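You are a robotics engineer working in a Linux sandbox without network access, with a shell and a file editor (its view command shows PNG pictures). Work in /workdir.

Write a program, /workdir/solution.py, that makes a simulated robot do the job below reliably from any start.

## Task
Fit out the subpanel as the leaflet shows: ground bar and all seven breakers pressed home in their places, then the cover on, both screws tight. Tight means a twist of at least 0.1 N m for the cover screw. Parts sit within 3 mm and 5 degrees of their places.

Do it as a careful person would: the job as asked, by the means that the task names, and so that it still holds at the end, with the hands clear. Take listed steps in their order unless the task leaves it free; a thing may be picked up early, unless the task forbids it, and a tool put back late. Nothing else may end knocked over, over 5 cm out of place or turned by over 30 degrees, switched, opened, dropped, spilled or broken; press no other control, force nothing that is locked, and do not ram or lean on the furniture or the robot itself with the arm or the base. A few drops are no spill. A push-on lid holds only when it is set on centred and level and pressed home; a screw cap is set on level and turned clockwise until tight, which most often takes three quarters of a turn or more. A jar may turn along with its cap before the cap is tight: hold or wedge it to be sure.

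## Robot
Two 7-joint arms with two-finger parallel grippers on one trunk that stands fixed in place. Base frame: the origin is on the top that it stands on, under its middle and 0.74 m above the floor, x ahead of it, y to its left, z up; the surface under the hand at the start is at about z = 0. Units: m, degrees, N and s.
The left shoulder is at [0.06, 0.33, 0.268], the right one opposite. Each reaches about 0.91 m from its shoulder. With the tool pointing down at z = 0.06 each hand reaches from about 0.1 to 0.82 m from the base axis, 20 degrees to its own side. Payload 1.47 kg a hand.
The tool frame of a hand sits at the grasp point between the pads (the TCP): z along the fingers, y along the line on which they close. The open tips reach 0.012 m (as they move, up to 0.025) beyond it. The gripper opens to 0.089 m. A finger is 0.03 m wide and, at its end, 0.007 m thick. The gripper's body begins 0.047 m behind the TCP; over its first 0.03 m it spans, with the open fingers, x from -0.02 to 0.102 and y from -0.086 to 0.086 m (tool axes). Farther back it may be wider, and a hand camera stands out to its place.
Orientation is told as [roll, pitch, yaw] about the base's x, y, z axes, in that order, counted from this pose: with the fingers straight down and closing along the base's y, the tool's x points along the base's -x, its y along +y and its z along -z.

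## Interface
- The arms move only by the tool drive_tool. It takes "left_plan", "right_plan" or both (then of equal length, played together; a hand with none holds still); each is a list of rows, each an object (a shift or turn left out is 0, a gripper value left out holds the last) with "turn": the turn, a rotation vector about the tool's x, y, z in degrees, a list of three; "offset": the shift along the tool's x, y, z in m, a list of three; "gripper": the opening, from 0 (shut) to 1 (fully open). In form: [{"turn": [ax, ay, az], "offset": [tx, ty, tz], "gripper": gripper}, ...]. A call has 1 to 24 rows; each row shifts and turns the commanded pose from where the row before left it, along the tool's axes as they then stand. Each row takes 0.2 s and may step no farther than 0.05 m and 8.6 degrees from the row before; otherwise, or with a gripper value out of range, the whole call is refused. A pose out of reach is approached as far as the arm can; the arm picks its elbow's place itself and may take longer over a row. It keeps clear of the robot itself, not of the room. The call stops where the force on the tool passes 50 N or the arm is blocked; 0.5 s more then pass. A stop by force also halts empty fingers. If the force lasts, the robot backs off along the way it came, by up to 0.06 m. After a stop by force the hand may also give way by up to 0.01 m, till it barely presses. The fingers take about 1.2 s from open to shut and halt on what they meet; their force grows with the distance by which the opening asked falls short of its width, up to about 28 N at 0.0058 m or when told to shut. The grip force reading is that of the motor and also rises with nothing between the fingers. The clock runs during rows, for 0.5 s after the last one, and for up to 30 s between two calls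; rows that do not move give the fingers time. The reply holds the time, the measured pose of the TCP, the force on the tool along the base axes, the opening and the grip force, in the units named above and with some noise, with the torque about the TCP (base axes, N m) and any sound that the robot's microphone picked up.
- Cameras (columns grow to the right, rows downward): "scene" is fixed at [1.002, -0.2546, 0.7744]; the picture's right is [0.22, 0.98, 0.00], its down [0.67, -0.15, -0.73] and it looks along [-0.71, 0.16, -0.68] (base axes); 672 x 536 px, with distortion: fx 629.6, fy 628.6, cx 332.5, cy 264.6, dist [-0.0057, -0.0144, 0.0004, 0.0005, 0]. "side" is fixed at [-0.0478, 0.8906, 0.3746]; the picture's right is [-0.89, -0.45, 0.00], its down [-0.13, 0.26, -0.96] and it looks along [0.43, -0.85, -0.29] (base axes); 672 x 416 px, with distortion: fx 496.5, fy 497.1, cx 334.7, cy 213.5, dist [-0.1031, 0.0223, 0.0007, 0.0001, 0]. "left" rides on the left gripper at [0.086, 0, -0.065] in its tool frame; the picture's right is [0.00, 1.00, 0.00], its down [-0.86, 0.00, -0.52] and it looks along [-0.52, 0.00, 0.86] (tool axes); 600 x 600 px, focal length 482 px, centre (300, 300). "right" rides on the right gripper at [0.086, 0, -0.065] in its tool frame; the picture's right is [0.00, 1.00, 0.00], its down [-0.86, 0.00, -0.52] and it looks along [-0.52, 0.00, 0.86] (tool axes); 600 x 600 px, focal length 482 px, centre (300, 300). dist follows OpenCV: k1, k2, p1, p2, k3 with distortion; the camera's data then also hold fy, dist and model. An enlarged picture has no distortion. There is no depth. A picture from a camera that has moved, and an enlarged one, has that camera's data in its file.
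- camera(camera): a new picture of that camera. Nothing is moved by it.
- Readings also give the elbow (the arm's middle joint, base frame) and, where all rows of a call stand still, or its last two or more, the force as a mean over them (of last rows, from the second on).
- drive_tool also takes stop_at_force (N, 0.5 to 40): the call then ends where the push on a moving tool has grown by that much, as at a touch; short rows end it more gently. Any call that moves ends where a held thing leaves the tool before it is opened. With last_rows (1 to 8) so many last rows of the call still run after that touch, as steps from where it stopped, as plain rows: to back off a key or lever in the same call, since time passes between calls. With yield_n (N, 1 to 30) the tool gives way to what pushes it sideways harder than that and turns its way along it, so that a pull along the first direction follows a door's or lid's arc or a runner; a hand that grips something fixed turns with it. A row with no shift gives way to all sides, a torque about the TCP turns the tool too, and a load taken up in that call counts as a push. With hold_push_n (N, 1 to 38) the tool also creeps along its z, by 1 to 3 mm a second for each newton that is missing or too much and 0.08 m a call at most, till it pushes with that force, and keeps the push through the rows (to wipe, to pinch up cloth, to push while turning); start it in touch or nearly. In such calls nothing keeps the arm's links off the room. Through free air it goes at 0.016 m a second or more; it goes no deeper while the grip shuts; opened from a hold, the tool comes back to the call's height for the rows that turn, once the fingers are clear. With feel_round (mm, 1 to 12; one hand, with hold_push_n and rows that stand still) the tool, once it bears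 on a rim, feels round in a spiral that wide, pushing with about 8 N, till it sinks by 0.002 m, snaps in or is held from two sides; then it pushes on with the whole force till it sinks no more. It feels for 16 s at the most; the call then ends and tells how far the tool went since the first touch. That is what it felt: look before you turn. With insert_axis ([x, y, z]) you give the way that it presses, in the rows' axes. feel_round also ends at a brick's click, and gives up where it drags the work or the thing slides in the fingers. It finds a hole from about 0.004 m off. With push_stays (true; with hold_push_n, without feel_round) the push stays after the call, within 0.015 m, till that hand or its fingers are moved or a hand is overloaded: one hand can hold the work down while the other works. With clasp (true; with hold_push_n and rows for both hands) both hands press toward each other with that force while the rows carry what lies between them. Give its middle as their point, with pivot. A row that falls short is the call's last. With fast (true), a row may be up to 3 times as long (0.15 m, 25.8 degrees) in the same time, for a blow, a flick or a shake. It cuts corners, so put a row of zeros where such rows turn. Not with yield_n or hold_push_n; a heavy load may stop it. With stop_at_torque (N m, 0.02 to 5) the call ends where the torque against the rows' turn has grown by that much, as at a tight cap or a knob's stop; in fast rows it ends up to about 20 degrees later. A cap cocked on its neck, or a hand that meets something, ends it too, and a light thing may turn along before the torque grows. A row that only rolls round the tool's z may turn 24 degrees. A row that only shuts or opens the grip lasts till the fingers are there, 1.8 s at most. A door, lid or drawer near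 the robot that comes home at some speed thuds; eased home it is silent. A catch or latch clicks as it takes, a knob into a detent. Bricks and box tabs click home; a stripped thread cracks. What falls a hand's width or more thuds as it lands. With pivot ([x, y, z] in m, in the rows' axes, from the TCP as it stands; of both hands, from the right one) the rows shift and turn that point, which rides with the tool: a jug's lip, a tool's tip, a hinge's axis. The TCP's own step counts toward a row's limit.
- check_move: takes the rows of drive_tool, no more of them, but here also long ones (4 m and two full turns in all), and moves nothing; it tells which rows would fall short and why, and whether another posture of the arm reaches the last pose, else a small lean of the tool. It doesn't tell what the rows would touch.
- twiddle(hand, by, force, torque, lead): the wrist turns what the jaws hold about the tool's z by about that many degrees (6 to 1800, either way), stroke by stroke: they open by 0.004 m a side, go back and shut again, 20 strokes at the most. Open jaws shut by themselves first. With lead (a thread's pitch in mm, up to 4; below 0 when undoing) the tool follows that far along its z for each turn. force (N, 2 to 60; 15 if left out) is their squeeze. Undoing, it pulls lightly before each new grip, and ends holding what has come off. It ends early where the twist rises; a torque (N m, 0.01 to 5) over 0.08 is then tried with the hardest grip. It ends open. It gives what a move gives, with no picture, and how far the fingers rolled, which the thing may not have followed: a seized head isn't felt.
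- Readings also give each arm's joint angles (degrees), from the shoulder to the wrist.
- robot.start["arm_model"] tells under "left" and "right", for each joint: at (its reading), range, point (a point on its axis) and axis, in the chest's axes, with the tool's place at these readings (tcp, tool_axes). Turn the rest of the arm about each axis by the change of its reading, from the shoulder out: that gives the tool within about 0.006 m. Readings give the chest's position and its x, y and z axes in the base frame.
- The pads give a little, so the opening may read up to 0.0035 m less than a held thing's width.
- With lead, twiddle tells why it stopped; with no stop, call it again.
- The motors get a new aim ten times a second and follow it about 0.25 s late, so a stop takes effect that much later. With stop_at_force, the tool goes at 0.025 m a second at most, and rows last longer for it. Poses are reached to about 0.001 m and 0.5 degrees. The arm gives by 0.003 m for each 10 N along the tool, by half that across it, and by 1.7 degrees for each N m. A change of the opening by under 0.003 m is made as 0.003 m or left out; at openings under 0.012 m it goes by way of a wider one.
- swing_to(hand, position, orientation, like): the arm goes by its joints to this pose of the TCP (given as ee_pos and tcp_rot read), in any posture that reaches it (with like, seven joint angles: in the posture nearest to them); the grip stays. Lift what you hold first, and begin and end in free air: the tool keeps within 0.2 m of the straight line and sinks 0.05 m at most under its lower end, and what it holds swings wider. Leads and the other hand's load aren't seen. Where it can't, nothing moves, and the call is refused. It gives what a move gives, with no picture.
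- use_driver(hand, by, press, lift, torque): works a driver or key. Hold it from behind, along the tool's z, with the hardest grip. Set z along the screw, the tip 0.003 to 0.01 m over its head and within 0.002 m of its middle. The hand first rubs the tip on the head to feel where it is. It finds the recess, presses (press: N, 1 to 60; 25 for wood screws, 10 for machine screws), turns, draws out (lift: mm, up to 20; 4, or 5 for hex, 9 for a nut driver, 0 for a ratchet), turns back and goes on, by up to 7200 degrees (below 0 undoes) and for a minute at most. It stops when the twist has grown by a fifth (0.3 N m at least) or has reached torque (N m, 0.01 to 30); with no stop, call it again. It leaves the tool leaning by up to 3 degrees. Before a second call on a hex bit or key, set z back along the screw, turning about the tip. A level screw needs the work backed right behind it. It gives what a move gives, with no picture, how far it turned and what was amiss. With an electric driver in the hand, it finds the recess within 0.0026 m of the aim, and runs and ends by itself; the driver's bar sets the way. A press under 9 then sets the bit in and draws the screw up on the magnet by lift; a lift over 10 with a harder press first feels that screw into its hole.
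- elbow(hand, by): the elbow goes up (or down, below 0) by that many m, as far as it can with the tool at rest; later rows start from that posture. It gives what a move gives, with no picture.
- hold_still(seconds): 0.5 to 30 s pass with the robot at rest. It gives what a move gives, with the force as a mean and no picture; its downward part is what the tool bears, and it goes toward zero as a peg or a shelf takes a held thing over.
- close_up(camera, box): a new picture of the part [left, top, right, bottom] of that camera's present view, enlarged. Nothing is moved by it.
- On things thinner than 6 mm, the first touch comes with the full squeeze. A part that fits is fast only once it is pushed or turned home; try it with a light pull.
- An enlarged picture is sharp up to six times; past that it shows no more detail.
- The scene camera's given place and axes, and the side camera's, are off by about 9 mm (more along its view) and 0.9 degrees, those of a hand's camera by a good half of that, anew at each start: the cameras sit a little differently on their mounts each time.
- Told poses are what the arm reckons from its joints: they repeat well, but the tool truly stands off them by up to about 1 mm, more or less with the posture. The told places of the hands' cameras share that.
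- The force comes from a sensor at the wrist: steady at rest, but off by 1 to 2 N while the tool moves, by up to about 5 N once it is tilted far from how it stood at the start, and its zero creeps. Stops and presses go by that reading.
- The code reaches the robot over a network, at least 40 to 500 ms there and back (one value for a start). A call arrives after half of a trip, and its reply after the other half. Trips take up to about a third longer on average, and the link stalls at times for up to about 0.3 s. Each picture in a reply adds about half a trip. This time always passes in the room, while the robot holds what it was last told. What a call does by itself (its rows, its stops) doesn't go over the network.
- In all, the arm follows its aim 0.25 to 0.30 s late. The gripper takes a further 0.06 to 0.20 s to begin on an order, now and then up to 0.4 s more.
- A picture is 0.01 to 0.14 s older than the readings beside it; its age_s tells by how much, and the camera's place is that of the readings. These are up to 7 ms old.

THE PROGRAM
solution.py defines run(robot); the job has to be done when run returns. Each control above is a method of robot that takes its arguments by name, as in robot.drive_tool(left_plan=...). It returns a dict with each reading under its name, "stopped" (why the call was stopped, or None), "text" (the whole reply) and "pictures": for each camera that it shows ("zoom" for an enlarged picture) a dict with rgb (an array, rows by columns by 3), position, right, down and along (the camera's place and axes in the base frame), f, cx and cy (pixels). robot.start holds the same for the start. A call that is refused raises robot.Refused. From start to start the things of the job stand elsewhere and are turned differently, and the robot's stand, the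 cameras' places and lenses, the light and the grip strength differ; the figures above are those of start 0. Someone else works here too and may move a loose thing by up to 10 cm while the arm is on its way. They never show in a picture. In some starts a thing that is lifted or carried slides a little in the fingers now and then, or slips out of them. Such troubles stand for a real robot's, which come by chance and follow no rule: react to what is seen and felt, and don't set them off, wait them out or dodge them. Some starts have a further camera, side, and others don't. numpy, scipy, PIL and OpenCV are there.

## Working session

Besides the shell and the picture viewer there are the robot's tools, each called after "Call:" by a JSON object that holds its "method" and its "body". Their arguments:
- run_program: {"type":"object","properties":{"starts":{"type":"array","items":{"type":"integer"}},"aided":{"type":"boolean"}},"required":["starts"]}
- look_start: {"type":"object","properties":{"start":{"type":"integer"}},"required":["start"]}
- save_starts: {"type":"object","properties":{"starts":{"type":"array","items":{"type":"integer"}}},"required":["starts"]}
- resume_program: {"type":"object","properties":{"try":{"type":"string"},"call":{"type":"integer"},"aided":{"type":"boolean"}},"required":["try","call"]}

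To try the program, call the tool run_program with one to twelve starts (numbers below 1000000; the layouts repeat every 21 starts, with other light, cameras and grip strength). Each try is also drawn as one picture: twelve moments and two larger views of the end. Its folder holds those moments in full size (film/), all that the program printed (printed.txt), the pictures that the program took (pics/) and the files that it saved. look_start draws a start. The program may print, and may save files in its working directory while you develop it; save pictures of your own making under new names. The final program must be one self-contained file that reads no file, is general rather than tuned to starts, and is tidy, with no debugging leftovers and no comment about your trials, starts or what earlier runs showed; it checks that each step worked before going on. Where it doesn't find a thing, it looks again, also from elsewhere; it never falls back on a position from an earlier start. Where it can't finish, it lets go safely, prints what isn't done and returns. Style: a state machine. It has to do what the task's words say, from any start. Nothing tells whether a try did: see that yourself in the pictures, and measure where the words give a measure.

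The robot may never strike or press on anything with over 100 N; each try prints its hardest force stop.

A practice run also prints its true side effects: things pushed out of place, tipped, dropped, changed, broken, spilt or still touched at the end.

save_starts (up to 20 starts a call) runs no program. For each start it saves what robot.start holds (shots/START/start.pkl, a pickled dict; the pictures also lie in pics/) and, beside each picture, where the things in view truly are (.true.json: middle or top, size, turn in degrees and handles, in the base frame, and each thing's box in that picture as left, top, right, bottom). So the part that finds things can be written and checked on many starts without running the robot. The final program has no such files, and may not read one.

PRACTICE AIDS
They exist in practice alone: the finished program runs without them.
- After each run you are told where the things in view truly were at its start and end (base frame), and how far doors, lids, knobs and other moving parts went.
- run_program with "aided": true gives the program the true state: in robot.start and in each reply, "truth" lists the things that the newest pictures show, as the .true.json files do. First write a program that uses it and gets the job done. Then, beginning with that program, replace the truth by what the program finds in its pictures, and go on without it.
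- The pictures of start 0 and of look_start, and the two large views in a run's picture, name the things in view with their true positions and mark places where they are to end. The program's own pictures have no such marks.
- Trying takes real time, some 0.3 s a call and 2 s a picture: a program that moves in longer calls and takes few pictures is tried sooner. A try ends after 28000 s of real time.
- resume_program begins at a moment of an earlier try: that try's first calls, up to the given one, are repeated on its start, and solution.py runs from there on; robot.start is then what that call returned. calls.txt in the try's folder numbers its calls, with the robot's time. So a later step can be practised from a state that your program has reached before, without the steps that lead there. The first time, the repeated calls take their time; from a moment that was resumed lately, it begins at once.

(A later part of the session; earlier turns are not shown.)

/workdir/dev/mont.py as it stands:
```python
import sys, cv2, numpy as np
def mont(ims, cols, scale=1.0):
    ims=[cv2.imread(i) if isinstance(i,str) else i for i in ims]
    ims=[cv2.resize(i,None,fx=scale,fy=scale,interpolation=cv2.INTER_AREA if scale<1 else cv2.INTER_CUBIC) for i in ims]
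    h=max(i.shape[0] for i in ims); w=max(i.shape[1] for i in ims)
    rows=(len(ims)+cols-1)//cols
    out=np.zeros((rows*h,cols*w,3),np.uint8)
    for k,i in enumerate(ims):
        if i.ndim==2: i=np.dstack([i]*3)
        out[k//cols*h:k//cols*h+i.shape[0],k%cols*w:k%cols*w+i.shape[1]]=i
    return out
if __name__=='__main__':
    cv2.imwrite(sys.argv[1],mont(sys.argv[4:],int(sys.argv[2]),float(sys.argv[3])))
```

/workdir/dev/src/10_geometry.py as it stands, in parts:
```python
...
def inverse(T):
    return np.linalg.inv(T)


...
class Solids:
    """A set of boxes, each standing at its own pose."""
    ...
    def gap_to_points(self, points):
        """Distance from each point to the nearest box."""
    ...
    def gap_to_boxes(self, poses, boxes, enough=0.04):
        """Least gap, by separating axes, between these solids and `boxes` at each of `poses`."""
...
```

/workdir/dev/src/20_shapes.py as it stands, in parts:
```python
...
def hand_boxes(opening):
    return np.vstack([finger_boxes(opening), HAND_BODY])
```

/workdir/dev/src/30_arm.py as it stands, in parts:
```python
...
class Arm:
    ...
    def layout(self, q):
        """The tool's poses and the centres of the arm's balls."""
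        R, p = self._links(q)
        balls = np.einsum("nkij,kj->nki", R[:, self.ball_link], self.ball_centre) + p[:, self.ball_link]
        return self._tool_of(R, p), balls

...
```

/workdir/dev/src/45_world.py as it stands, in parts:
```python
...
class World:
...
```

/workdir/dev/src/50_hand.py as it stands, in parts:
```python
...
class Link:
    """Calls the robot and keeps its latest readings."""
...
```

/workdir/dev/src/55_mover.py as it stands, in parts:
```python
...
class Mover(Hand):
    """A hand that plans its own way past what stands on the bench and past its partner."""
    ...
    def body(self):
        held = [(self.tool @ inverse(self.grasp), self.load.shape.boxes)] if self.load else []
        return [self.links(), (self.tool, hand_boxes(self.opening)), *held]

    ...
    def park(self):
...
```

Call:
{"method": "run_program", "body": {"starts": [0,15,16,1,2,4], "aided": true}}

```text
start 0: the program ran to its end; ended at 82 s after 60 calls; force stops 0; side effects: none; picture: runs/012_start0/film.png
truly, at the start (base frame, m): steel cover middle [0.38, -0.362, 0.011], turned -92.0 degrees; red double breaker middle [0.446, 0.112, 0.027], turned -174.0 degrees; yellow breaker middle [0.346, 0.17, 0.013], turned -94.0 degrees; yellow breaker middle [0.121, 0.165, 0.013], turned 101.0 degrees; blue breaker middle [0.097, -0.103, 0.013], turned 48.0 degrees; green breaker middle [0.222, 0.183, 0.013], turned -159.0 degrees; yellow breaker middle [0.221, 0.288, 0.035], turned -74.0 degrees; blue breaker middle [0.213, 0.381, 0.013], turned -139.0 degrees; ground bar middle [0.342, 0.304, 0.006], turned 69.0 degrees; cover screw middle [0.475, 0.036, 0.004], turned -5.0 degrees; cover screw middle [0.261, 0.107, 0.004],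 turned 39.0 degrees; subpanel leaflet middle [0.6, -0.035, 0.133], turned -91.0 degrees; subpanel screwdriver middle [0.215, -0.126, 0.015], turned -76.0 degrees; screw block middle [0.208, 0.068, 0.007], turned -90.0 degrees
truly, at the end (base frame, m): steel cover middle [0.38, -0.362, 0.011], turned -92.0 degrees; red double breaker middle [0.446, 0.112, 0.027], turned -174.0 degrees; yellow breaker middle [0.346, 0.17, 0.013], turned -94.0 degrees; yellow breaker middle [0.121, 0.165, 0.013], turned 101.0 degrees; blue breaker middle [0.097, -0.103, 0.013], turned 48.0 degrees; green breaker middle [0.222, 0.183, 0.013], turned -159.0 degrees; yellow breaker middle [0.221, 0.288, 0.035], turned -74.0 degrees; blue breaker middle [0.213, 0.381, 0.013], turned -139.0 degrees; ground bar middle [0.342, 0.304, 0.006], turned 69.0 degrees; cover screw middle [0.475, 0.036, 0.004], turned -5.0 degrees; cover screw middle [0.261, 0.107, 0.004], turned 39.0 degrees; blue handwheel middle [0.31, -0.537, 0.01], turned -90.0 degrees; red handwheel middle [0.24, -0.537, 0.01], turned -90.0 degrees; red handwheel middle [0.38, -0.537, 0.01], turned -90.0 degrees; bonnet nut middle [0.31, -0.607, 0.008], turned -90.0 degrees; bonnet nut middle [0.24, -0.607, 0.008], turned -90.0 degrees
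REFUSED right [ 13. -33.   1. 138.  12.  45. -22.] -> [ 64. -45.   2. 145.  17.  52. -31.] from [ 0.47 -0.2   0.35] to [0.17 0.02 0.35] bow 0.05 zmin 0.35
survey (0.17, 0.06, 0) swing_to was refused: it found no way there; nothing moved
REFUSED right [ 13. -33.   1. 138.  12.  45. -22.] -> [ 66.  27.  -0.  67.  31.  84. -87.] from [ 0.47 -0.2   0.35] to [0.2  0.28 0.35] bow 0.1 zmin 0.35
survey (0.17, 0.3, 0) swing_to was refused: it found no way there; nothing moved
[345. -60.   0.] rpy[0. 0. 0.]
survey t 16.5
swing right [ -15.   12.   -0.  -11.   33.  -12. -167.] off [ 9. -0. -9.  0. -0. -0.  0.]
right 5 [344.28 -59.77  -0.03] rpy[ 0.02 -0.01  0.02] 0.97 [ 3.18  2.21 -1.33] rpy[0.51 0.22 0.4 ]
REFUSED left [  6. -39.  -0. 143.  -4.  45.   8.] -> [ 54. -28.   0. 144.   0.  33.   0.] from [0.46 0.3  0.35] to [ 0.32 -0.03  0.3 ] bow 0.04 zmin 0.3
calib [ 0.34 -0.06  0.  ] swing_to was refused: it found no way there; nothing moved
swing left [ 12.  13.  -1. -16. -34.  -5. 165.] off [ 3. -0. -3.  0.  1. -0. -0.]
left 4 [345.07 -59.67  -0.09] rpy[0.02 0.   0.11] 0.98 [ 2.65 -0.08  2.64] rpy[0.19 0.3  0.07]
swing left [   1.  -18.   -1.   37.   37.   29. -141.] off [-5.  0.  5.  0. -1. -0.  1.]
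REFUSED right [  3.  -7.   1. 125. -12.  57.  31.] -> [ 46.  19.  -1. 122. -23.  30.  64.] from [ 0.51 -0.33  0.23] to [0.46 0.04 0.08] bow 0.05 zmin 0.082
cover screw [0.48 0.04 0.  ] swing_to was refused: it found no way there; nothing moved
swing left [-37.  -5.  38. -25.   2.   7. 147.] off [-1. -0.  0.  0.  0. -0. -0.]
t 81.5 cpu 4.067896806

start 15: the program ran to its end; ended at 72 s after 54 calls; force stops 0; side effects: none; picture: runs/012_start15/film.png
truly, at the start (base frame, m): steel cover middle [0.272, 0.132, 0.011], turned -10.0 degrees; red double breaker middle [0.644, 0.8, 0.027], turned 168.0 degrees; yellow breaker middle [0.384, 0.843, 0.013], turned 8.0 degrees; yellow breaker middle [0.214, 0.668, 0.013], turned 151.0 degrees; blue breaker middle [0.129, 0.808, 0.013], turned 98.0 degrees; green breaker middle [0.326, 0.665, 0.013], turned 105.0 degrees; yellow breaker middle [0.243, 0.804, 0.013], turned 77.0 degrees; blue breaker middle [0.113, 0.459, 0.013], turned 104.0 degrees; ground bar middle [0.432, 0.692, 0.006], turned -84.0 degrees; cover screw middle [0.322, 0.782, 0.004], turned 41.0 degrees; red handwheel middle [0.38, -0.037, 0.01], turned -90.0 degrees; blue handwheel middle [0.45, -0.037, 0.01], turned -90.0 degrees; blue handwheel middle [0.31, -0.037, 0.01], turned -90.0 degrees; red handwheel middle [0.24, -0.037, 0.01], turned -90.0 degrees; bonnet nut middle [0.38, -0.107, 0.008], turned -90.0 degrees; bonnet nut middle [0.45, -0.107, 0.008], turned -90.0 degrees
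truly, at the end (base frame, m): steel cover middle [0.272, 0.132, 0.011], turned -10.0 degrees; red double breaker middle [0.644, 0.8, 0.027], turned 168.0 degrees; yellow breaker middle [0.384, 0.843, 0.013], turned 8.0 degrees; yellow breaker middle [0.214, 0.668, 0.013], turned 151.0 degrees; blue breaker middle [0.129, 0.808, 0.013], turned 98.0 degrees; green breaker middle [0.326, 0.665, 0.013], turned 105.0 degrees; yellow breaker middle [0.243, 0.804, 0.013], turned 77.0 degrees; blue breaker middle [0.113, 0.459, 0.013], turned 104.0 degrees; ground bar middle [0.432, 0.692, 0.006], turned -84.0 degrees; cover screw middle [0.322, 0.782, 0.004], turned 41.0 degrees; water manifold middle [0.331, -0.44, 0.039], turned -90.0 degrees; screw block middle [0.208, 0.568, 0.007], turned -90.0 degrees; subpanel screwdriver middle [0.22, 0.366, 0.015], turned -88.0 degrees; subpanel leaflet middle [0.587, 0.452, 0.133], turned -89.0 degrees; manifold leaflet middle [0.614, -0.44, 0.133], turned -90.0 degrees; gauge block middle [0.315, -0.79, 0.008], turned -90.0 degrees
REFUSED right [55. 33.  0. 64.  3. 52. -6.] -> [ 66.  32.  -0.  59.  31.  86. -85.] from [0.48 0.28 0.35] to [0.2  0.3  0.35] bow 0.02 zmin 0.335
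survey (0.17, 0.32, 0) swing_to was refused: it found no way there; nothing moved
swing left [ 53. -64.  -8.  34. -20.  -1. -73.] off [-31.   3.   8.   1.  22.  -5. -25.]
[345. 440.   0.] rpy[0. 0. 0.]
survey t 19.0
swing left [-18.  17.  33.  -9. -15.  -9. 153.] off [-0. -0.  0.  0.  0. -0. -0.]
left 5 [344.07 440.14   0.27] rpy[-0.03 -0.04 -0.15] 0.98 [ 0.09 -0.5   4.55] rpy[-0.25 -0.02  0.07]
swing left [  40.   35.  -34.  -25.   32.  -21. -277.] off [-9.  0.  9. -0. -1. -0.  0.]
t 71.8 cpu 2.81944726

start 16: the program ran to its end; ended at 99 s after 61 calls; force stops 0; side effects: none; picture: runs/012_start16/film.png
truly, at the start (base frame, m): steel cover middle [0.368, -0.087, 0.011], turned 4.0 degrees; red double breaker middle [0.052, 0.439, 0.027], turned 71.0 degrees; yellow breaker middle [0.159, 0.53, 0.013], turned -19.0 degrees; yellow breaker middle [0.397, 0.512, 0.013], turned -156.0 degrees; blue breaker middle [0.283, 0.637, 0.013], turned -17.0 degrees; green breaker middle [0.294, 0.516, 0.013], turned -166.0 degrees; yellow breaker middle [0.07, 0.651, 0.013], turned -78.0 degrees; blue breaker middle [0.223, 0.41, 0.013], turned -29.0 degrees; ground bar middle [0.526, 0.622, 0.006], turned 149.0 degrees; cover screw middle [0.408, 0.33, 0.004], turned 175.0 degrees; cover screw middle [0.145, 0.238, 0.004], turned 159.0 degrees; subpanel leaflet middle [0.574, 0.24, 0.133], turned -90.0 degrees; subpanel screwdriver middle [0.159, 0.099, 0.015], turned -83.0 degrees; blue handwheel middle [0.4, -0.237, 0.01], turned -90.0 degrees; red handwheel middle [0.33, -0.237, 0.01], turned -90.0 degrees; blue handwheel middle [0.26, -0.237, 0.01], turned -90.0 degrees
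truly, at the end (base frame, m): steel cover middle [0.368, -0.087, 0.011], turned 4.0 degrees; red double breaker middle [0.052, 0.439, 0.027], turned 71.0 degrees; yellow breaker middle [0.159, 0.53, 0.013], turned -19.0 degrees; yellow breaker middle [0.397, 0.512, 0.013], turned -156.0 degrees; blue breaker middle [0.283, 0.637, 0.013], turned -17.0 degrees; green breaker middle [0.294, 0.516, 0.013], turned -166.0 degrees; yellow breaker middle [0.07, 0.651, 0.013], turned -78.0 degrees; blue breaker middle [0.223, 0.41, 0.013], turned -29.0 degrees; ground bar middle [0.526, 0.622, 0.006], turned 149.0 degrees; cover screw middle [0.408, 0.33, 0.004], turned 175.0 degrees; cover screw middle [0.145, 0.238, 0.004], turned 159.0 degrees; water manifold middle [0.281, -0.64, 0.039], turned -90.0 degrees; valve cartridge middle [0.325, -0.382, 0.028], turned -90.0 degrees; valve cartridge middle [0.265, -0.382, 0.028], turned -90.0 degrees; valve cartridge middle [0.385, -0.382, 0.028], turned -90.0 degrees; valve cartridge middle [0.205, -0.382, 0.028], turned -90.0 degrees
[295. 240.   0.] rpy[0. 0. 0.]
survey t 23.4
swing right [  -8.    7.    2.   -8.   32.   -1. -156.] off [-2.  0.  3. -0. -2.  0.  1.]
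right 5 [296.27 240.67  -0.41] rpy[ 0.04 -0.05 -0.03] 0.99 [ 5.94 -3.78  2.99] rpy[-0.27  0.02  0.66]
REFUSED left [-41. -78. -16. 155. -22.  72.  13.] -> [ 21. -59.   0. 154.   0.  66.  -0.] from [0.15 0.57 0.35] to [0.32 0.23 0.3 ] bow 0.07 zmin 0.302
calib [0.3  0.24 0.  ] swing_to was refused: it found no way there; nothing moved
swing left [-13.  16.  31.  -6. -11. -13. 151.] off [-0.  0.  0. -0.  0.  0. -0.]
left 4 [294.51 240.51   0.26] rpy[ 0.01 -0.03 -0.05] 0.96 [4.54 1.01 2.05] rpy[-0.29 -0.18 -0.47]
no view cover screw [0.15 0.24 0.  ]
swing left [-26.  10.  -7.  18. -67.  11. 143.] off [-4.  0.  4. -0.  1. -0. -1.]
REFUSED right [ 22.  12.  13.  92. -15.  68. -31.] -> [ 45.  50.  37.  77.  -4.  40. -51.] from [ 0.56 -0.05  0.31] to [0.24 0.38 0.14] bow 0.06 zmin 0.143
blue breaker [0.22 0.41 0.01] swing_to was refused: it found no way there; nothing moved
swing left [  23.  -24.    2.  -15.   31.   20. -138.] off [ 2.  0. -1. -0. -1.  0.  1.]
t 98.6 cpu 4.334515474

start 1: the program ran to its end; ended at 116 s after 66 calls; force stops 0; side effects: none; picture: runs/012_start1/film.png
truly, at the start (base frame, m): steel cover middle [0.327, -0.083, 0.011], turned -168.0 degrees; red double breaker middle [0.472, 0.193, 0.027], turned 97.0 degrees; yellow breaker middle [0.126, 0.643, 0.013], turned -57.0 degrees; yellow breaker middle [0.401, 0.602, 0.013], turned 124.0 degrees; blue breaker middle [0.373, 0.462, 0.013], turned -82.0 degrees; green breaker middle [0.47, 0.35, 0.013], turned -154.0 degrees; yellow breaker middle [0.602, 0.555, 0.013], turned 141.0 degrees; blue breaker middle [0.277, 0.533, 0.013], turned -73.0 degrees; ground bar middle [0.473, 0.524, 0.008], turned -78.0 degrees; cover screw middle [0.288, 0.419, 0.004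], turned -39.0 degrees; cover screw middle [0.304, 0.057, 0.004], turned 167.0 degrees; subpanel screwdriver middle [0.206, 0.143, 0.015], turned -60.0 degrees; subpanel leaflet middle [0.624, 0.24, 0.133], turned -90.0 degrees; red handwheel middle [0.38, -0.237, 0.01], turned -90.0 degrees; blue handwheel middle [0.45, -0.237, 0.01], turned -90.0 degrees; blue handwheel middle [0.31, -0.237, 0.01], turned -90.0 degrees
truly, at the end (base frame, m): steel cover middle [0.327, -0.083, 0.011], turned -168.0 degrees; red double breaker middle [0.472, 0.193, 0.027], turned 97.0 degrees; yellow breaker middle [0.126, 0.643, 0.013], turned -57.0 degrees; yellow breaker middle [0.401, 0.602, 0.013], turned 124.0 degrees; blue breaker middle [0.437, 0.429, 0.013], turned -79.0 degrees; green breaker middle [0.47, 0.35, 0.013], turned -154.0 degrees; yellow breaker middle [0.602, 0.555, 0.013], turned 141.0 degrees; blue breaker middle [0.277, 0.533, 0.013], turned -73.0 degrees; ground bar middle [0.473, 0.524, 0.008], turned -78.0 degrees; cover screw middle [0.288, 0.419, 0.004], turned -39.0 degrees; cover screw middle [0.304, 0.057, 0.004], turned 167.0 degrees; water manifold middle [0.331, -0.64, 0.039], turned -90.0 degrees; valve cartridge middle [0.315, -0.382, 0.028], turned -90.0 degrees; valve cartridge middle [0.255, -0.382, 0.028], turned -90.0 degrees; valve cartridge middle [0.375, -0.382, 0.028], turned -90.0 degrees; cartridge block middle [0.345, -0.382, 0.007], turned -90.0 degrees
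[345. 240.   0.] rpy[0. 0. 0.]
survey t 23.0
right 5 [345.1  240.56   0.21] rpy[-0.02 -0.01  0.18] 0.94 [-1.23 -4.15 -0.37] rpy[-0.08 -0.33  0.05]
REFUSED left [-40. -79. -16. 155. -23.  72.  13.] -> [  1. -74.   2. 163.  19.  64. -35.] from [0.15 0.56 0.35] to [0.31 0.26 0.3 ] bow 0.05 zmin 0.3
calib [0.34 0.24 0.  ] swing_to was refused: it found no way there; nothing moved
swing left [-17.  17.  32.  -8. -15. -10. 153.] off [-1. -0.  1. -0.  0.  0. -0.]
left 4 [344.91 240.72  -0.28] rpy[ 0.02 -0.02 -0.08] 0.92 [-0.47  3.34  6.68] rpy[0.11 0.41 0.13]
swing left [ 14.  36.  -3. -15. -34.  32. 154.] off [-1. -0.  1.  0. -0. -0.  0.]
swing left [ -74.  -47.    1.   16.   26.   11. -140.] off [ 1. -0. -1.  0. -1. -0.  0.]
swing left [ -10.   29.    2.   23.   25.  -26. -151.] off [ 4. -0. -4.  0. -0. -0.  0.]
REFUSED right [58. 43.  1. 81.  0. 25. -2.] -> [70. 59. -0. 53. -8. 37. 15.] from [0.45 0.32 0.14] to [0.35 0.43 0.14] bow 0.01 zmin 0.143
blue breaker [0.37 0.47 0.01] swing_to was refused: it found no way there; nothing moved
swing left [-44. -15.   2.  18.  -5.   2. -10.] off [ 14.  -0. -14.   0.  -1.  -0.   0.]
swing left [ 47. -30.  13.  -8. -24.  15. 139.] off [ 1.  0. -1. -0. -1.  0.  0.]
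t 115.5 cpu 4.832871006

start 2: the program ran to its end; ended at 75 s after 47 calls; force stops 0; side effects: none; picture: runs/012_start2/film.png
truly, at the start (base frame, m): steel cover middle [0.366, 0.033, 0.011], turned -176.0 degrees; red double breaker middle [0.46, 0.496, 0.027], turned -4.0 degrees; yellow breaker middle [0.32, 0.617, 0.013], turned -105.0 degrees; yellow breaker middle [0.47, 0.61, 0.013], turned 109.0 degrees; blue breaker middle [0.341, 0.736, 0.013], turned -164.0 degrees; green breaker middle [0.601, 0.626, 0.013], turned -147.0 degrees; yellow breaker middle [0.181, 0.699, 0.013], turned 102.0 degrees; blue breaker middle [0.025, 0.502, 0.013], turned 139.0 degrees; ground bar middle [0.459, 0.736, 0.006], turned -64.0 degrees; cover screw middle [0.526, 0.674, 0.004], turned 19.0 degrees; cover screw middle [0.138, 0.437, 0.004], turned 122.0 degrees; red handwheel middle [0.38, -0.137, 0.01], turned -90.0 degrees; blue handwheel middle [0.45, -0.137, 0.01], turned -90.0 degrees; blue handwheel middle [0.31, -0.137, 0.01], turned -90.0 degrees; red handwheel middle [0.24, -0.137, 0.01], turned -90.0 degrees; bonnet nut middle [0.38, -0.207, 0.008], turned -90.0 degrees
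truly, at the end (base frame, m): steel cover middle [0.366, 0.033, 0.011], turned -176.0 degrees; red double breaker middle [0.46, 0.496, 0.027], turned -4.0 degrees; yellow breaker middle [0.32, 0.617, 0.013], turned -105.0 degrees; yellow breaker middle [0.47, 0.61, 0.013], turned 109.0 degrees; blue breaker middle [0.341, 0.736, 0.013], turned -164.0 degrees; green breaker middle [0.601, 0.626, 0.013], turned -147.0 degrees; yellow breaker middle [0.181, 0.699, 0.013], turned 102.0 degrees; blue breaker middle [0.025, 0.502, 0.013], turned 139.0 degrees; ground bar middle [0.459, 0.736, 0.006], turned -64.0 degrees; cover screw middle [0.526, 0.674, 0.004], turned 19.0 degrees; cover screw middle [0.138, 0.437, 0.004], turned 122.0 degrees; water manifold middle [0.331, -0.54, 0.039], turned -90.0 degrees; screw block middle [0.208, 0.468, 0.007], turned -90.0 degrees; valve cartridge middle [0.315, -0.282, 0.028], turned -90.0 degrees; valve cartridge middle [0.255, -0.282, 0.028], turned -90.0 degrees; manifold leaflet middle [0.614, -0.54, 0.133], turned -90.0 degrees
REFUSED left [-32.  -9.  -3. 118. -19.  45.  36.] -> [-62. -49.  -2. 147. -18.  55.  33.] from [0.48 0.66 0.35] to [0.17 0.66 0.35] bow 0.03 zmin 0.35
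survey (0.17, 0.7, 0) swing_to was refused: it found no way there; nothing moved
[345. 340.   0.] rpy[0. 0. 0.]
survey t 22.3
REFUSED left [  1. -53.   1. 142.  -6.  72.  20.] -> [ 67. -51.  -1. 160. -41.  84. 112.] from [0.35 0.34 0.36] to [0.28 0.22 0.25] bow 0.02 zmin 0.249
calib [0.34 0.27 0.  ] swing_to was refused: it found no way there; nothing moved
swing left [-16.  17.  32.  -7. -13. -11. 152.] off [-1.  0.  1. -0.  0. -0. -1.]
left 4 [345.33 339.63  -0.06] rpy[-0.04 -0.04  0.19] 0.98 [ 0.38 -5.03  0.93] rpy[-0.84  0.21 -0.46]
REFUSED left [-21. -22.   1. 139.   4.  65.  45.] -> [ 51. -39.  -2. 155. -19.  36.  31.] from [0.39 0.44 0.22] to [0.33 0.06 0.27] bow 0.06 zmin 0.22
steel cover [0.37 0.04 0.01] swing_to was refused: it found no way there; nothing moved
REFUSED left [-21. -22.   1. 139.   4.  65.  45.] -> [-102.  -31.   65.  160.   20.   68.  149.] from [0.39 0.44 0.22] to [0.17 0.46 0.07] bow 0.02 zmin 0.074
cover screw [0.14 0.44 0.  ] swing_to was refused: it found no way there; nothing moved
REFUSED left [-44. -20.  31. 155. -33.  24.  76.] -> [-67. -29.  -1. 159. -19.  76. 151.] from [0.44 0.46 0.16] to [0.06 0.53 0.14] bow 0.09 zmin 0.141
blue breaker [0.03 0.51 0.01] swing_to was refused: it found no way there; nothing moved
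swing left [ -16.   32.    3.  -39.   81.   -6. -217.] off [-1.  0.  1. -0. -1. -0.  1.]
t 74.8 cpu 2.639910494

start 4: the program ran to its end; ended at 78 s after 53 calls; force stops 0; side effects: none; picture: runs/012_start4/film.png
truly, at the start (base frame, m): steel cover middle [0.319, 0.102, 0.011], turned -5.0 degrees; red double breaker middle [0.24, 0.816, 0.027], turned -3.0 degrees; yellow breaker middle [0.073, 0.653, 0.013], turned 24.0 degrees; yellow breaker middle [0.357, 0.824, 0.013], turned -28.0 degrees; blue breaker middle [0.109, 0.819, 0.013], turned -48.0 degrees; green breaker middle [0.479, 0.477, 0.013], turned 45.0 degrees; yellow breaker middle [0.231, 0.7, 0.013], turned 39.0 degrees; blue breaker middle [0.342, 0.657, 0.035], turned 100.0 degrees; ground bar middle [0.527, 0.742, 0.006], turned 61.0 degrees; cover screw middle [0.417, 0.723, 0.004], turned 139.0 degrees; cover screw middle [0.475, 0.602, 0.004], turned 1.0 degrees; blue handwheel middle [0.45, -0.037, 0.01], turned -90.0 degrees; red handwheel middle [0.38, -0.037, 0.01], turned -90.0 degrees; bonnet nut middle [0.45, -0.107, 0.008], turned -90.0 degrees; blue handwheel middle [0.31, -0.037, 0.01], turned -90.0 degrees; bonnet nut middle [0.38, -0.107, 0.008], turned -90.0 degrees
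truly, at the end (base frame, m): steel cover middle [0.319, 0.102, 0.011], turned -5.0 degrees; red double breaker middle [0.24, 0.816, 0.027], turned -3.0 degrees; yellow breaker middle [0.073, 0.653, 0.013], turned 24.0 degrees; yellow breaker middle [0.357, 0.824, 0.013], turned -28.0 degrees; blue breaker middle [0.109, 0.819, 0.013], turned -48.0 degrees; green breaker middle [0.479, 0.477, 0.013], turned 45.0 degrees; yellow breaker middle [0.231, 0.7, 0.013], turned 39.0 degrees; blue breaker middle [0.342, 0.657, 0.035], turned 100.0 degrees; ground bar middle [0.527, 0.742, 0.006], turned 61.0 degrees; cover screw middle [0.417, 0.723, 0.004], turned 139.0 degrees; cover screw middle [0.475, 0.602, 0.004], turned 1.0 degrees; water manifold middle [0.331, -0.44, 0.039], turned -90.0 degrees; screw block middle [0.208, 0.568, 0.007], turned -90.0 degrees; subpanel screwdriver middle [0.172, 0.348, 0.015], turned -99.0 degrees; manifold leaflet middle [0.614, -0.44, 0.133], turned -90.0 degrees; subpanel leaflet middle [0.624, 0.44, 0.133], turned -90.0 degrees
REFUSED right [55. 33.  1. 63.  3. 53. -6.] -> [ 66.  32.  -0.  59.  31.  86. -85.] from [0.48 0.29 0.35] to [0.2  0.3  0.35] bow 0.02 zmin 0.336
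survey (0.17, 0.32, 0) swing_to was refused: it found no way there; nothing moved
swing left [ 52. -64.  -7.  32. -19.   1. -74.] off [-28.   2.   7.   1.  20.  -5. -22.]
[345. 440.   0.] rpy[0. 0. 0.]
survey t 22.0
swing left [-19.  17.  33.  -8. -15.  -9. 153.] off [-0.  0.  0. -0.  0.  0. -0.]
left 5 [345.01 440.33  -0.17] rpy[ 0.   -0.06  0.01] 0.98 [ 1.03  5.63 -3.82] rpy[ 0.14 -0.04  0.21]
swing left [ -21.   16.   -9.  -32.   27.   26. -162.] off [-0. -0.  0. -0.  0.  0. -0.]
t 77.9 cpu 2.51466208
```

```bash
cd /workdir; cat runs/012*/printed.txt | grep -E "REFUSED|^swing" | cut -c1-250
```

```text
REFUSED right [ 13. -33.   1. 138.  12.  45. -22.] -> [ 64. -45.   2. 145.  17.  52. -31.] from [ 0.47 -0.2   0.35] to [0.17 0.02 0.35] bow 0.05 zmin 0.35
REFUSED right [ 13. -33.   1. 138.  12.  45. -22.] -> [ 66.  27.  -0.  67.  31.  84. -87.] from [ 0.47 -0.2   0.35] to [0.2  0.28 0.35] bow 0.1 zmin 0.35
swing right [ -15.   12.   -0.  -11.   33.  -12. -167.] off [ 9. -0. -9.  0. -0. -0.  0.]
REFUSED left [  6. -39.  -0. 143.  -4.  45.   8.] -> [ 54. -28.   0. 144.   0.  33.   0.] from [0.46 0.3  0.35] to [ 0.32 -0.03  0.3 ] bow 0.04 zmin 0.3
swing left [ 12.  13.  -1. -16. -34.  -5. 165.] off [ 3. -0. -3.  0.  1. -0. -0.]
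swing left [   1.  -18.   -1.   37.   37.   29. -141.] off [-5.  0.  5.  0. -1. -0.  1.]
REFUSED right [  3.  -7.   1. 125. -12.  57.  31.] -> [ 46.  19.  -1. 122. -23.  30.  64.] from [ 0.51 -0.33  0.23] to [0.46 0.04 0.08] bow 0.05 zmin 0.082
swing left [-37.  -5.  38. -25.   2.   7. 147.] off [-1. -0.  0.  0.  0. -0. -0.]
REFUSED left [-40. -79. -16. 155. -23.  72.  13.] -> [  1. -74.   2. 163.  19.  64. -35.] from [0.15 0.56 0.35] to [0.31 0.26 0.3 ] bow 0.05 zmin 0.3
swing left [-17.  17.  32.  -8. -15. -10. 153.] off [-1. -0.  1. -0.  0.  0. -0.]
swing left [ 14.  36.  -3. -15. -34.  32. 154.] off [-1. -0.  1.  0. -0. -0.  0.]
swing left [ -74.  -47.    1.   16.   26.   11. -140.] off [ 1. -0. -1.  0. -1. -0.  0.]
swing left [ -10.   29.    2.   23.   25.  -26. -151.] off [ 4. -0. -4.  0. -0. -0.  0.]
REFUSED right [58. 43.  1. 81.  0. 25. -2.] -> [70. 59. -0. 53. -8. 37. 15.] from [0.45 0.32 0.14] to [0.35 0.43 0.14] bow 0.01 zmin 0.143
swing left [-44. -15.   2.  18.  -5.   2. -10.] off [ 14.  -0. -14.   0.  -1.  -0.   0.]
swing left [ 47. -30.  13.  -8. -24.  15. 139.] off [ 1.  0. -1. -0. -1.  0.  0.]
REFUSED right [55. 33.  0. 64.  3. 52. -6.] -> [ 66.  32.  -0.  59.  31.  86. -85.] from [0.48 0.28 0.35] to [0.2  0.3  0.35] bow 0.02 zmin 0.335
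swing left [ 53. -64.  -8.  34. -20.  -1. -73.] off [-31.   3.   8.   1.  22.  -5. -25.]
swing left [-18.  17.  33.  -9. -15.  -9. 153.] off [-0. -0.  0.  0.  0. -0. -0.]
swing left [  40.   35.  -34.  -25.   32.  -21. -277.] off [-9.  0.  9. -0. -1. -0.  0.]
swing right [  -8.    7.    2.   -8.   32.   -1. -156.] off [-2.  0.  3. -0. -2.  0.  1.]
REFUSED left [-41. -78. -16. 155. -22.  72.  13.] -> [ 21. -59.   0. 154.   0.  66.  -0.] from [0.15 0.57 0.35] to [0.32 0.23 0.3 ] bow 0.07 zmin 0.302
swing left [-13.  16.  31.  -6. -11. -13. 151.] off [-0.  0.  0. -0.  0.  0. -0.]
swing left [-26.  10.  -7.  18. -67.  11. 143.] off [-4.  0.  4. -0.  1. -0. -1.]
REFUSED right [ 22.  12.  13.  92. -15.  68. -31.] -> [ 45.  50.  37.  77.  -4.  40. -51.] from [ 0.56 -0.05  0.31] to [0.24 0.38 0.14] bow 0.06 zmin 0.143
swing left [  23.  -24.    2.  -15.   31.   20. -138.] off [ 2.  0. -1. -0. -1.  0.  1.]
REFUSED left [-32.  -9.  -3. 118. -19.  45.  36.] -> [-62. -49.  -2. 147. -18.  55.  33.] from [0.48 0.66 0.35] to [0.17 0.66 0.35] bow 0.03 zmin 0.35
REFUSED left [  1. -53.   1. 142.  -6.  72.  20.] -> [ 67. -51.  -1. 160. -41.  84. 112.] from [0.35 0.34 0.36] to [0.28 0.22 0.25] bow 0.02 zmin 0.249
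swing left [-16.  17.  32.  -7. -13. -11. 152.] off [-1.  0.  1. -0.  0. -0. -1.]
REFUSED left [-21. -22.   1. 139.   4.  65.  45.] -> [ 51. -39.  -2. 155. -19.  36.  31.] from [0.39 0.44 0.22] to [0.33 0.06 0.27] bow 0.06 zmin 0.22
REFUSED left [-21. -22.   1. 139.   4.  65.  45.] -> [-102.  -31.   65.  160.   20.   68.  149.] from [0.39 0.44 0.22] to [0.17 0.46 0.07] bow 0.02 zmin 0.074
REFUSED left [-44. -20.  31. 155. -33.  24.  76.] -> [-67. -29.  -1. 159. -19.  76. 151.] from [0.44 0.46 0.16] to [0.06 0.53 0.14] bow 0.09 zmin 0.141
swing left [ -16.   32.    3.  -39.   81.   -6. -217.] off [-1.  0.  1. -0. -1. -0.  1.]
REFUSED right [55. 33.  1. 63.  3. 53. -6.] -> [ 66.  32.  -0.  59.  31.  86. -85.] from [0.48 0.29 0.35] to [0.2  0.3  0.35] bow 0.02 zmin 0.336
swing left [ 52. -64.  -7.  32. -19.   1. -74.] off [-28.   2.   7.   1.  20.  -5. -22.]
swing left [-19.  17.  33.  -8. -15.  -9. 153.] off [-0.  0.  0. -0.  0.  0. -0.]
swing left [ -21.   16.   -9.  -32.   27.   26. -162.] off [-0. -0.  0. -0.  0.  0. -0.]
```

```bash
cd /workdir; cp solution.py dev/t_collect.py
cat > solution.py <<'E'
import sys; sys.path.insert(0,'/workdir/dev')
from lib import *
def run(robot):
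    link=Link(robot); L=Mover(link,'left'); R=Mover(link,'right'); W=World([L.arm.shoulder,R.arm.shoulder]); L.world=R.world=W; L.partner=R; R.partner=L
    R.park()
    def sw(h,q,like=True):
        T=h.arm.layout(np.radians([q]))[0][0]; a=Rotation.from_matrix((T@DOWN)[:3,:3]).as_euler('xyz',degrees=True)
        try: r=robot.swing_to(hand=h.name,position=T[:3,3].tolist(),orientation=a.tolist(),**(dict(like=list(map(float,q))) if like else {})); link.readings=r; h.aim=None; print('  ok',np.degrees(h.q).round()); return True
        except robot.Refused as e: print('  refused',e); return False
    for a,b in [([-32,-9,-3,118,-19,45,36],[-62,-49,-2,147,-18,55,33]),([6,-39,0,143,-4,45,8],[54,-28,0,144,0,33,0]),([-40,-79,-16,155,-23,72,13],[1,-74,2,163,19,64,-35]),([-21,-22,1,139,4,65,45],[51,-39,-2,155,-19,36,31])]:
        print(a,b); sw(L,a) or sw(L,a,False)
        if sw(L,b): continue
        if sw(L,b): continue
        T=L.arm.layout(np.radians([b]))[0][0]; m=inverse(L.tool)@T
        print(robot.check_move(left_plan=[dict(offset=m[:3,3].tolist(),turn=Rotation.from_matrix(m[:3,:3]).as_rotvec(degrees=True).tolist())])['text'][-500:])
        for k in range(1,9):
            if not sw(L,(np.array(a)+(np.array(b)-np.array(a))*k/8).tolist()): break
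        sw(L,b,False)
E
```

```text
(no output)
```

Call:
{"method": "run_program", "body": {"starts": [2]}}

```text
start 2: the program ran to its end; ended at 27 s after 9 calls; force stops 0; side effects: none; picture: runs/013_start2/film.png
truly, at the start (base frame, m): steel cover middle [0.366, 0.033, 0.011], turned -176.0 degrees; red double breaker middle [0.46, 0.496, 0.027], turned -4.0 degrees; yellow breaker middle [0.32, 0.617, 0.013], turned -105.0 degrees; yellow breaker middle [0.47, 0.61, 0.013], turned 109.0 degrees; blue breaker middle [0.341, 0.736, 0.013], turned -164.0 degrees; green breaker middle [0.601, 0.626, 0.013], turned -147.0 degrees; yellow breaker middle [0.181, 0.699, 0.013], turned 102.0 degrees; blue breaker middle [0.025, 0.502, 0.013], turned 139.0 degrees; ground bar middle [0.459, 0.736, 0.006], turned -64.0 degrees; cover screw middle [0.526, 0.674, 0.004], turned 19.0 degrees; cover screw middle [0.138, 0.437, 0.004], turned 122.0 degrees; red handwheel middle [0.38, -0.137, 0.01], turned -90.0 degrees; blue handwheel middle [0.45, -0.137, 0.01], turned -90.0 degrees; blue handwheel middle [0.31, -0.137, 0.01], turned -90.0 degrees; red handwheel middle [0.24, -0.137, 0.01], turned -90.0 degrees; bonnet nut middle [0.38, -0.207, 0.008], turned -90.0 degrees
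truly, at the end (base frame, m): steel cover middle [0.366, 0.033, 0.011], turned -176.0 degrees; red double breaker middle [0.46, 0.496, 0.027], turned -4.0 degrees; yellow breaker middle [0.32, 0.617, 0.013], turned -105.0 degrees; yellow breaker middle [0.47, 0.61, 0.013], turned 109.0 degrees; blue breaker middle [0.341, 0.736, 0.013], turned -164.0 degrees; green breaker middle [0.601, 0.626, 0.013], turned -147.0 degrees; yellow breaker middle [0.181, 0.699, 0.013], turned 102.0 degrees; blue breaker middle [0.025, 0.502, 0.013], turned 139.0 degrees; ground bar middle [0.459, 0.736, 0.006], turned -64.0 degrees; cover screw middle [0.526, 0.674, 0.004], turned 19.0 degrees; cover screw middle [0.138, 0.437, 0.004], turned 122.0 degrees; water manifold middle [0.331, -0.54, 0.039], turned -90.0 degrees; blue handwheel middle [0.31, -0.137, 0.01], turned -90.0 degrees; red handwheel middle [0.38, -0.137, 0.01], turned -90.0 degrees; red handwheel middle [0.24, -0.137, 0.01], turned -90.0 degrees; blue handwheel middle [0.45, -0.137, 0.01], turned -90.0 degrees
[-32, -9, -3, 118, -19, 45, 36] [-62, -49, -2, 147, -18, 55, 33]
  ok [-33.  -9.  -2. 118. -19.  45.  36.]
  ok [-62. -49.  -2. 147. -18.  55.  33.]
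[6, -39, 0, 143, -4, 45, 8] [54, -28, 0, 144, 0, 33, 0]
  ok [  6. -39.   0. 143.  -4.  45.   8.]
  ok [ 53. -28.   1. 144.   1.  33.  -1.]
[-40, -79, -16, 155, -23, 72, 13] [1, -74, 2, 163, 19, 64, -35]
  ok [-40. -79. -16. 155. -23.  72.  12.]
  ok [  2. -74.   2. 163.  18.  64. -34.]
[-21, -22, 1, 139, 4, 65, 45] [51, -39, -2, 155, -19, 36, 31]
  ok [-22. -22.   2. 139.   4.  65.  45.]
  ok [ 50. -39.  -1. 155. -18.  36.  30.]
```

```bash
cd /workdir; cat runs/013*/printed.txt | cut -c1-400
```

```text
[-32, -9, -3, 118, -19, 45, 36] [-62, -49, -2, 147, -18, 55, 33]
  ok [-33.  -9.  -2. 118. -19.  45.  36.]
  ok [-62. -49.  -2. 147. -18.  55.  33.]
[6, -39, 0, 143, -4, 45, 8] [54, -28, 0, 144, 0, 33, 0]
  ok [  6. -39.   0. 143.  -4.  45.   8.]
  ok [ 53. -28.   1. 144.   1.  33.  -1.]
[-40, -79, -16, 155, -23, 72, 13] [1, -74, 2, 163, 19, 64, -35]
  ok [-40. -79. -16. 155. -23.  72.  12.]
  ok [  2. -74.   2. 163.  18.  64. -34.]
[-21, -22, 1, 139, 4, 65, 45] [51, -39, -2, 155, -19, 36, 31]
  ok [-22. -22.   2. 139.   4.  65.  45.]
  ok [ 50. -39.  -1. 155. -18.  36.  30.]
```

```bash
cd /workdir; cat > solution.py <<'E'
import sys; sys.path.insert(0,'/workdir/dev')
from lib import *
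def run(robot):
    link=Link(robot); L=Mover(link,'left'); R=Mover(link,'right'); W=World([L.arm.shoulder,R.arm.shoulder]); L.world=R.world=W; L.partner=R; R.partner=L
    def gaps(h,q):
        q=np.radians([q]); T,balls=h.arm.layout(q); out=[]
        for items in(TRUNK,h.partner.body(),W.robot[2:]):
            S=Solids(items); out.append((round(S.gap_to_boxes(T,hand_boxes(h.opening),.5).min(),3),round((S.gap_to_points(balls)-h.arm.ball_radius)[:,3:].min(),3)))
        return np.array(out).ravel()*1000
    def sw(h,q,like=True):
        T=h.arm.layout(np.radians([q]))[0][0]; a=Rotation.from_matrix((T@DOWN)[:3,:3]).as_euler('xyz',degrees=True)
        try: r=robot.swing_to(hand=h.name,position=T[:3,3].tolist(),orientation=a.tolist(),**(dict(like=list(map(float,q))) if like else {})); link.readings=r; h.aim=None; print('  ok',np.degrees(h.q).round(),gaps(h,q)); return True
        except robot.Refused as e: print('  refused',np.round(q),T[:3,3],gaps(h,q)); return False
    def probe(h,a,b):
        print(h.name,a,b); sw(h,a) or sw(h,a,False)
        if sw(h,b): return
        for k in range(1,9):
            if not sw(h,(np.array(a)+(np.array(b)-np.array(a))*k/8).tolist()): break
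        T=h.arm.layout(np.radians([b]))[0][0]; m=inverse(h.tool)@T
        print(robot.check_move(**{h.name+'_plan':[dict(offset=m[:3,3].tolist(),turn=Rotation.from_matrix(m[:3,:3]).as_rotvec(degrees=True).tolist())]})['text'][-500:])
        sw(h,b,False)
    probe(R,[13,-33,1,138,12,45,-22],[64,-45,2,145,17,52,-31])
    probe(R,[13,-33,1,138,12,45,-22],[66,27,0,67,31,84,-87])
    L.park()
    probe(R,[13,-33,1,138,12,45,-22],[64,-45,2,145,17,52,-31])
    probe(R,[55,33,0,64,3,52,-6],[66,32,0,59,31,86,-85])
    R.park()
    probe(L,[-21,-22,1,139,4,65,45],[-102,-31,65,160,20,68,149])
    probe(L,[1,-53,1,142,-6,72,20],[67,-51,-1,160,-41,84,112])
    probe(L,[-21,-22,1,139,4,65,45],[-67,-29,-1,159,-19,76,151])
E
```

```text
(no output)
```

Call:
{"method": "run_program", "body": {"starts": [0]}}

```text
start 0: the program ran to its end; ended at 50 s after 25 calls; force stops 0; side effects: none; picture: runs/014_start0/film.png
truly, at the start (base frame, m): steel cover middle [0.38, -0.362, 0.011], turned -92.0 degrees; red double breaker middle [0.446, 0.112, 0.027], turned -174.0 degrees; yellow breaker middle [0.346, 0.17, 0.013], turned -94.0 degrees; yellow breaker middle [0.121, 0.165, 0.013], turned 101.0 degrees; blue breaker middle [0.097, -0.103, 0.013], turned 48.0 degrees; green breaker middle [0.222, 0.183, 0.013], turned -159.0 degrees; yellow breaker middle [0.221, 0.288, 0.035], turned -74.0 degrees; blue breaker middle [0.213, 0.381, 0.013], turned -139.0 degrees; ground bar middle [0.342, 0.304, 0.006], turned 69.0 degrees; cover screw middle [0.475, 0.036, 0.004], turned -5.0 degrees; cover screw middle [0.261, 0.107, 0.004], turned 39.0 degrees; subpanel leaflet middle [0.6, -0.035, 0.133], turned -91.0 degrees; subpanel screwdriver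 middle [0.215, -0.126, 0.015], turned -76.0 degrees; screw block middle [0.208, 0.068, 0.007], turned -90.0 degrees
truly, at the end (base frame, m): steel cover middle [0.38, -0.362, 0.011], turned -92.0 degrees; red double breaker middle [0.446, 0.112, 0.027], turned -174.0 degrees; yellow breaker middle [0.346, 0.17, 0.013], turned -94.0 degrees; yellow breaker middle [0.121, 0.165, 0.013], turned 101.0 degrees; blue breaker middle [0.097, -0.103, 0.013], turned 48.0 degrees; green breaker middle [0.222, 0.183, 0.013], turned -159.0 degrees; yellow breaker middle [0.221, 0.288, 0.035], turned -74.0 degrees; blue breaker middle [0.213, 0.381, 0.013], turned -139.0 degrees; ground bar middle [0.342, 0.304, 0.006], turned 69.0 degrees; cover screw middle [0.475, 0.036, 0.004], turned -5.0 degrees; cover screw middle [0.261, 0.107, 0.004], turned 39.0 degrees; blue handwheel middle [0.31, -0.537, 0.01], turned -90.0 degrees; red handwheel middle [0.24, -0.537, 0.01], turned -90.0 degrees; red handwheel middle [0.38, -0.537, 0.01], turned -90.0 degrees; bonnet nut middle [0.31, -0.607, 0.008], turned -90.0 degrees; bonnet nut middle [0.24, -0.607, 0.008], turned -90.0 degrees
right [13, -33, 1, 138, 12, 45, -22] [64, -45, 2, 145, 17, 52, -31]
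  ok [ 12. -33.   2. 138.  13.  45. -22.] [379. 235. 285. 375. 236. 110.]
  ok [ 64. -45.   3. 145.  17.  52. -31.] [113. 169. 138. 270. 181.  95.]
right [13, -33, 1, 138, 12, 45, -22] [66, 27, 0, 67, 31, 84, -87]
  ok [ 13. -33.   1. 138.  12.  45. -22.] [379. 235. 285. 375. 236. 110.]
  refused [ 66  27   0  67  31  84 -87] [0.2  0.28 0.35] [247. 144. -59. -51.  30.  93.]
  ok [ 20. -26.   1. 129.  14.  50. -30.] [377. 242. 234. 334. 254. 120.]
  ok [ 25. -18.   1. 120.  17.  55. -39.] [353. 243. 159. 284. 268. 128.]
  ok [ 30. -10.   3. 111.  19.  60. -47.] [310. 240. 102. 224. 275. 131.]
  ok [ 34.  -3.   6. 103.  22.  64. -55.] [278. 230.  49. 159. 214. 128.]
  ok [ 37.   4.  10.  94.  23.  69. -62.] [317. 216. -18.  91. 189. 121.]
  refused [ 53.  12.   0.  85.  26.  74. -71.] [0.33 0.19 0.37] [306. 197. -40.  25. 147. 110.]
right hand would fall short: row 1 (row 1: the arm would meet the other arm; short by 0.031 m and 6.0 degrees; no clear posture reaches the last pose from here; it does with the tool turned by [13.0, 5.0, -6.0] degrees about the base axes)
  refused [ 66  27   0  67  31  84 -87] [0.2  0.28 0.35] [247. 144. -60. -51.  30.  93.]
right [13, -33, 1, 138, 12, 45, -22] [64, -45, 2, 145, 17, 52, -31]
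  ok [ 12. -33.   2. 138.  13.  45. -23.] [379. 235. 448. 428. 236. 110.]
  ok [ 63. -45.   3. 145.  18.  52. -32.] [113. 169. 104. 231. 181.  95.]
right [55, 33, 0, 64, 3, 52, -6] [66, 32, 0, 59, 31, 86, -85]
  ok [56. 33. -1. 64.  4. 52. -6.] [408. 175. 134. 197. 247.  86.]
  ok [ 65.  32.   1.  59.  30.  86. -85.] [263. 138.  34.  86.  31.  90.]
left [-21, -22, 1, 139, 4, 65, 45] [-102, -31, 65, 160, 20, 68, 149]
  ok [-21. -22.   1. 139.   4.  65.  45.] [443. 199. 500. 386. 164. 124.]
  ok [-101.  -30.   64.  160.   19.   68.  150.] [342. 178. 500. 298.  19.  55.]
left [1, -53, 1, 142, -6, 72, 20] [67, -51, -1, 160, -41, 84, 112]
  ok [  0. -53.   1. 142.  -6.  72.  20.] [352. 215. 418. 411. 147.  96.]
  ok [ 66. -51.  -0. 160. -41.  84. 112.] [191. 158. 241. 252.  38.  62.]
left [-21, -22, 1, 139, 4, 65, 45] [-67, -29, -1, 159, -19, 76, 151]
  ok [-21. -22.   1. 139.   4.  65.  45.] [443. 199. 500. 386. 164. 124.]
  ok [-68. -29.   0. 159. -19.  76. 150.] [405. 143. 500. 320.  45.  58.]
```

```bash
cd /workdir; cat runs/014*/printed.txt | cut -c1-400
```

```text
right [13, -33, 1, 138, 12, 45, -22] [64, -45, 2, 145, 17, 52, -31]
  ok [ 12. -33.   2. 138.  13.  45. -22.] [379. 235. 285. 375. 236. 110.]
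  ok [ 64. -45.   3. 145.  17.  52. -31.] [113. 169. 138. 270. 181.  95.]
right [13, -33, 1, 138, 12, 45, -22] [66, 27, 0, 67, 31, 84, -87]
  ok [ 13. -33.   1. 138.  12.  45. -22.] [379. 235. 285. 375. 236. 110.]
  refused [ 66  27   0  67  31  84 -87] [0.2  0.28 0.35] [247. 144. -59. -51.  30.  93.]
  ok [ 20. -26.   1. 129.  14.  50. -30.] [377. 242. 234. 334. 254. 120.]
  ok [ 25. -18.   1. 120.  17.  55. -39.] [353. 243. 159. 284. 268. 128.]
  ok [ 30. -10.   3. 111.  19.  60. -47.] [310. 240. 102. 224. 275. 131.]
  ok [ 34.  -3.   6. 103.  22.  64. -55.] [278. 230.  49. 159. 214. 128.]
  ok [ 37.   4.  10.  94.  23.  69. -62.] [317. 216. -18.  91. 189. 121.]
  refused [ 53.  12.   0.  85.  26.  74. -71.] [0.33 0.19 0.37] [306. 197. -40.  25. 147. 110.]
right hand would fall short: row 1 (row 1: the arm would meet the other arm; short by 0.031 m and 6.0 degrees; no clear posture reaches the last pose from here; it does with the tool turned by [13.0, 5.0, -6.0] degrees about the base axes)
  refused [ 66  27   0  67  31  84 -87] [0.2  0.28 0.35] [247. 144. -60. -51.  30.  93.]
right [13, -33, 1, 138, 12, 45, -22] [64, -45, 2, 145, 17, 52, -31]
  ok [ 12. -33.   2. 138.  13.  45. -23.] [379. 235. 448. 428. 236. 110.]
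  ok [ 63. -45.   3. 145.  18.  52. -32.] [113. 169. 104. 231. 181.  95.]
right [55, 33, 0, 64, 3, 52, -6] [66, 32, 0, 59, 31, 86, -85]
  ok [56. 33. -1. 64.  4. 52. -6.] [408. 175. 134. 197. 247.  86.]
  ok [ 65.  32.   1.  59.  30.  86. -85.] [263. 138.  34.  86.  31.  90.]
left [-21, -22, 1, 139, 4, 65, 45] [-102, -31, 65, 160, 20, 68, 149]
  ok [-21. -22.   1. 139.   4.  65.  45.] [443. 199. 500. 386. 164. 124.]
  ok [-101.  -30.   64.  160.   19.   68.  150.] [342. 178. 500. 298.  19.  55.]
left [1, -53, 1, 142, -6, 72, 20] [67, -51, -1, 160, -41, 84, 112]
  ok [  0. -53.   1. 142.  -6.  72.  20.] [352. 215. 418. 411. 147.  96.]
  ok [ 66. -51.  -0. 160. -41.  84. 112.] [191. 158. 241. 252.  38.  62.]
left [-21, -22, 1, 139, 4, 65, 45] [-67, -29, -1, 159, -19, 76, 151]
  ok [-21. -22.   1. 139.   4.  65.  45.] [443. 199. 500. 386. 164. 124.]
  ok [-68. -29.   0. 159. -19.  76. 150.] [405. 143. 500. 320.  45.  58.]
```

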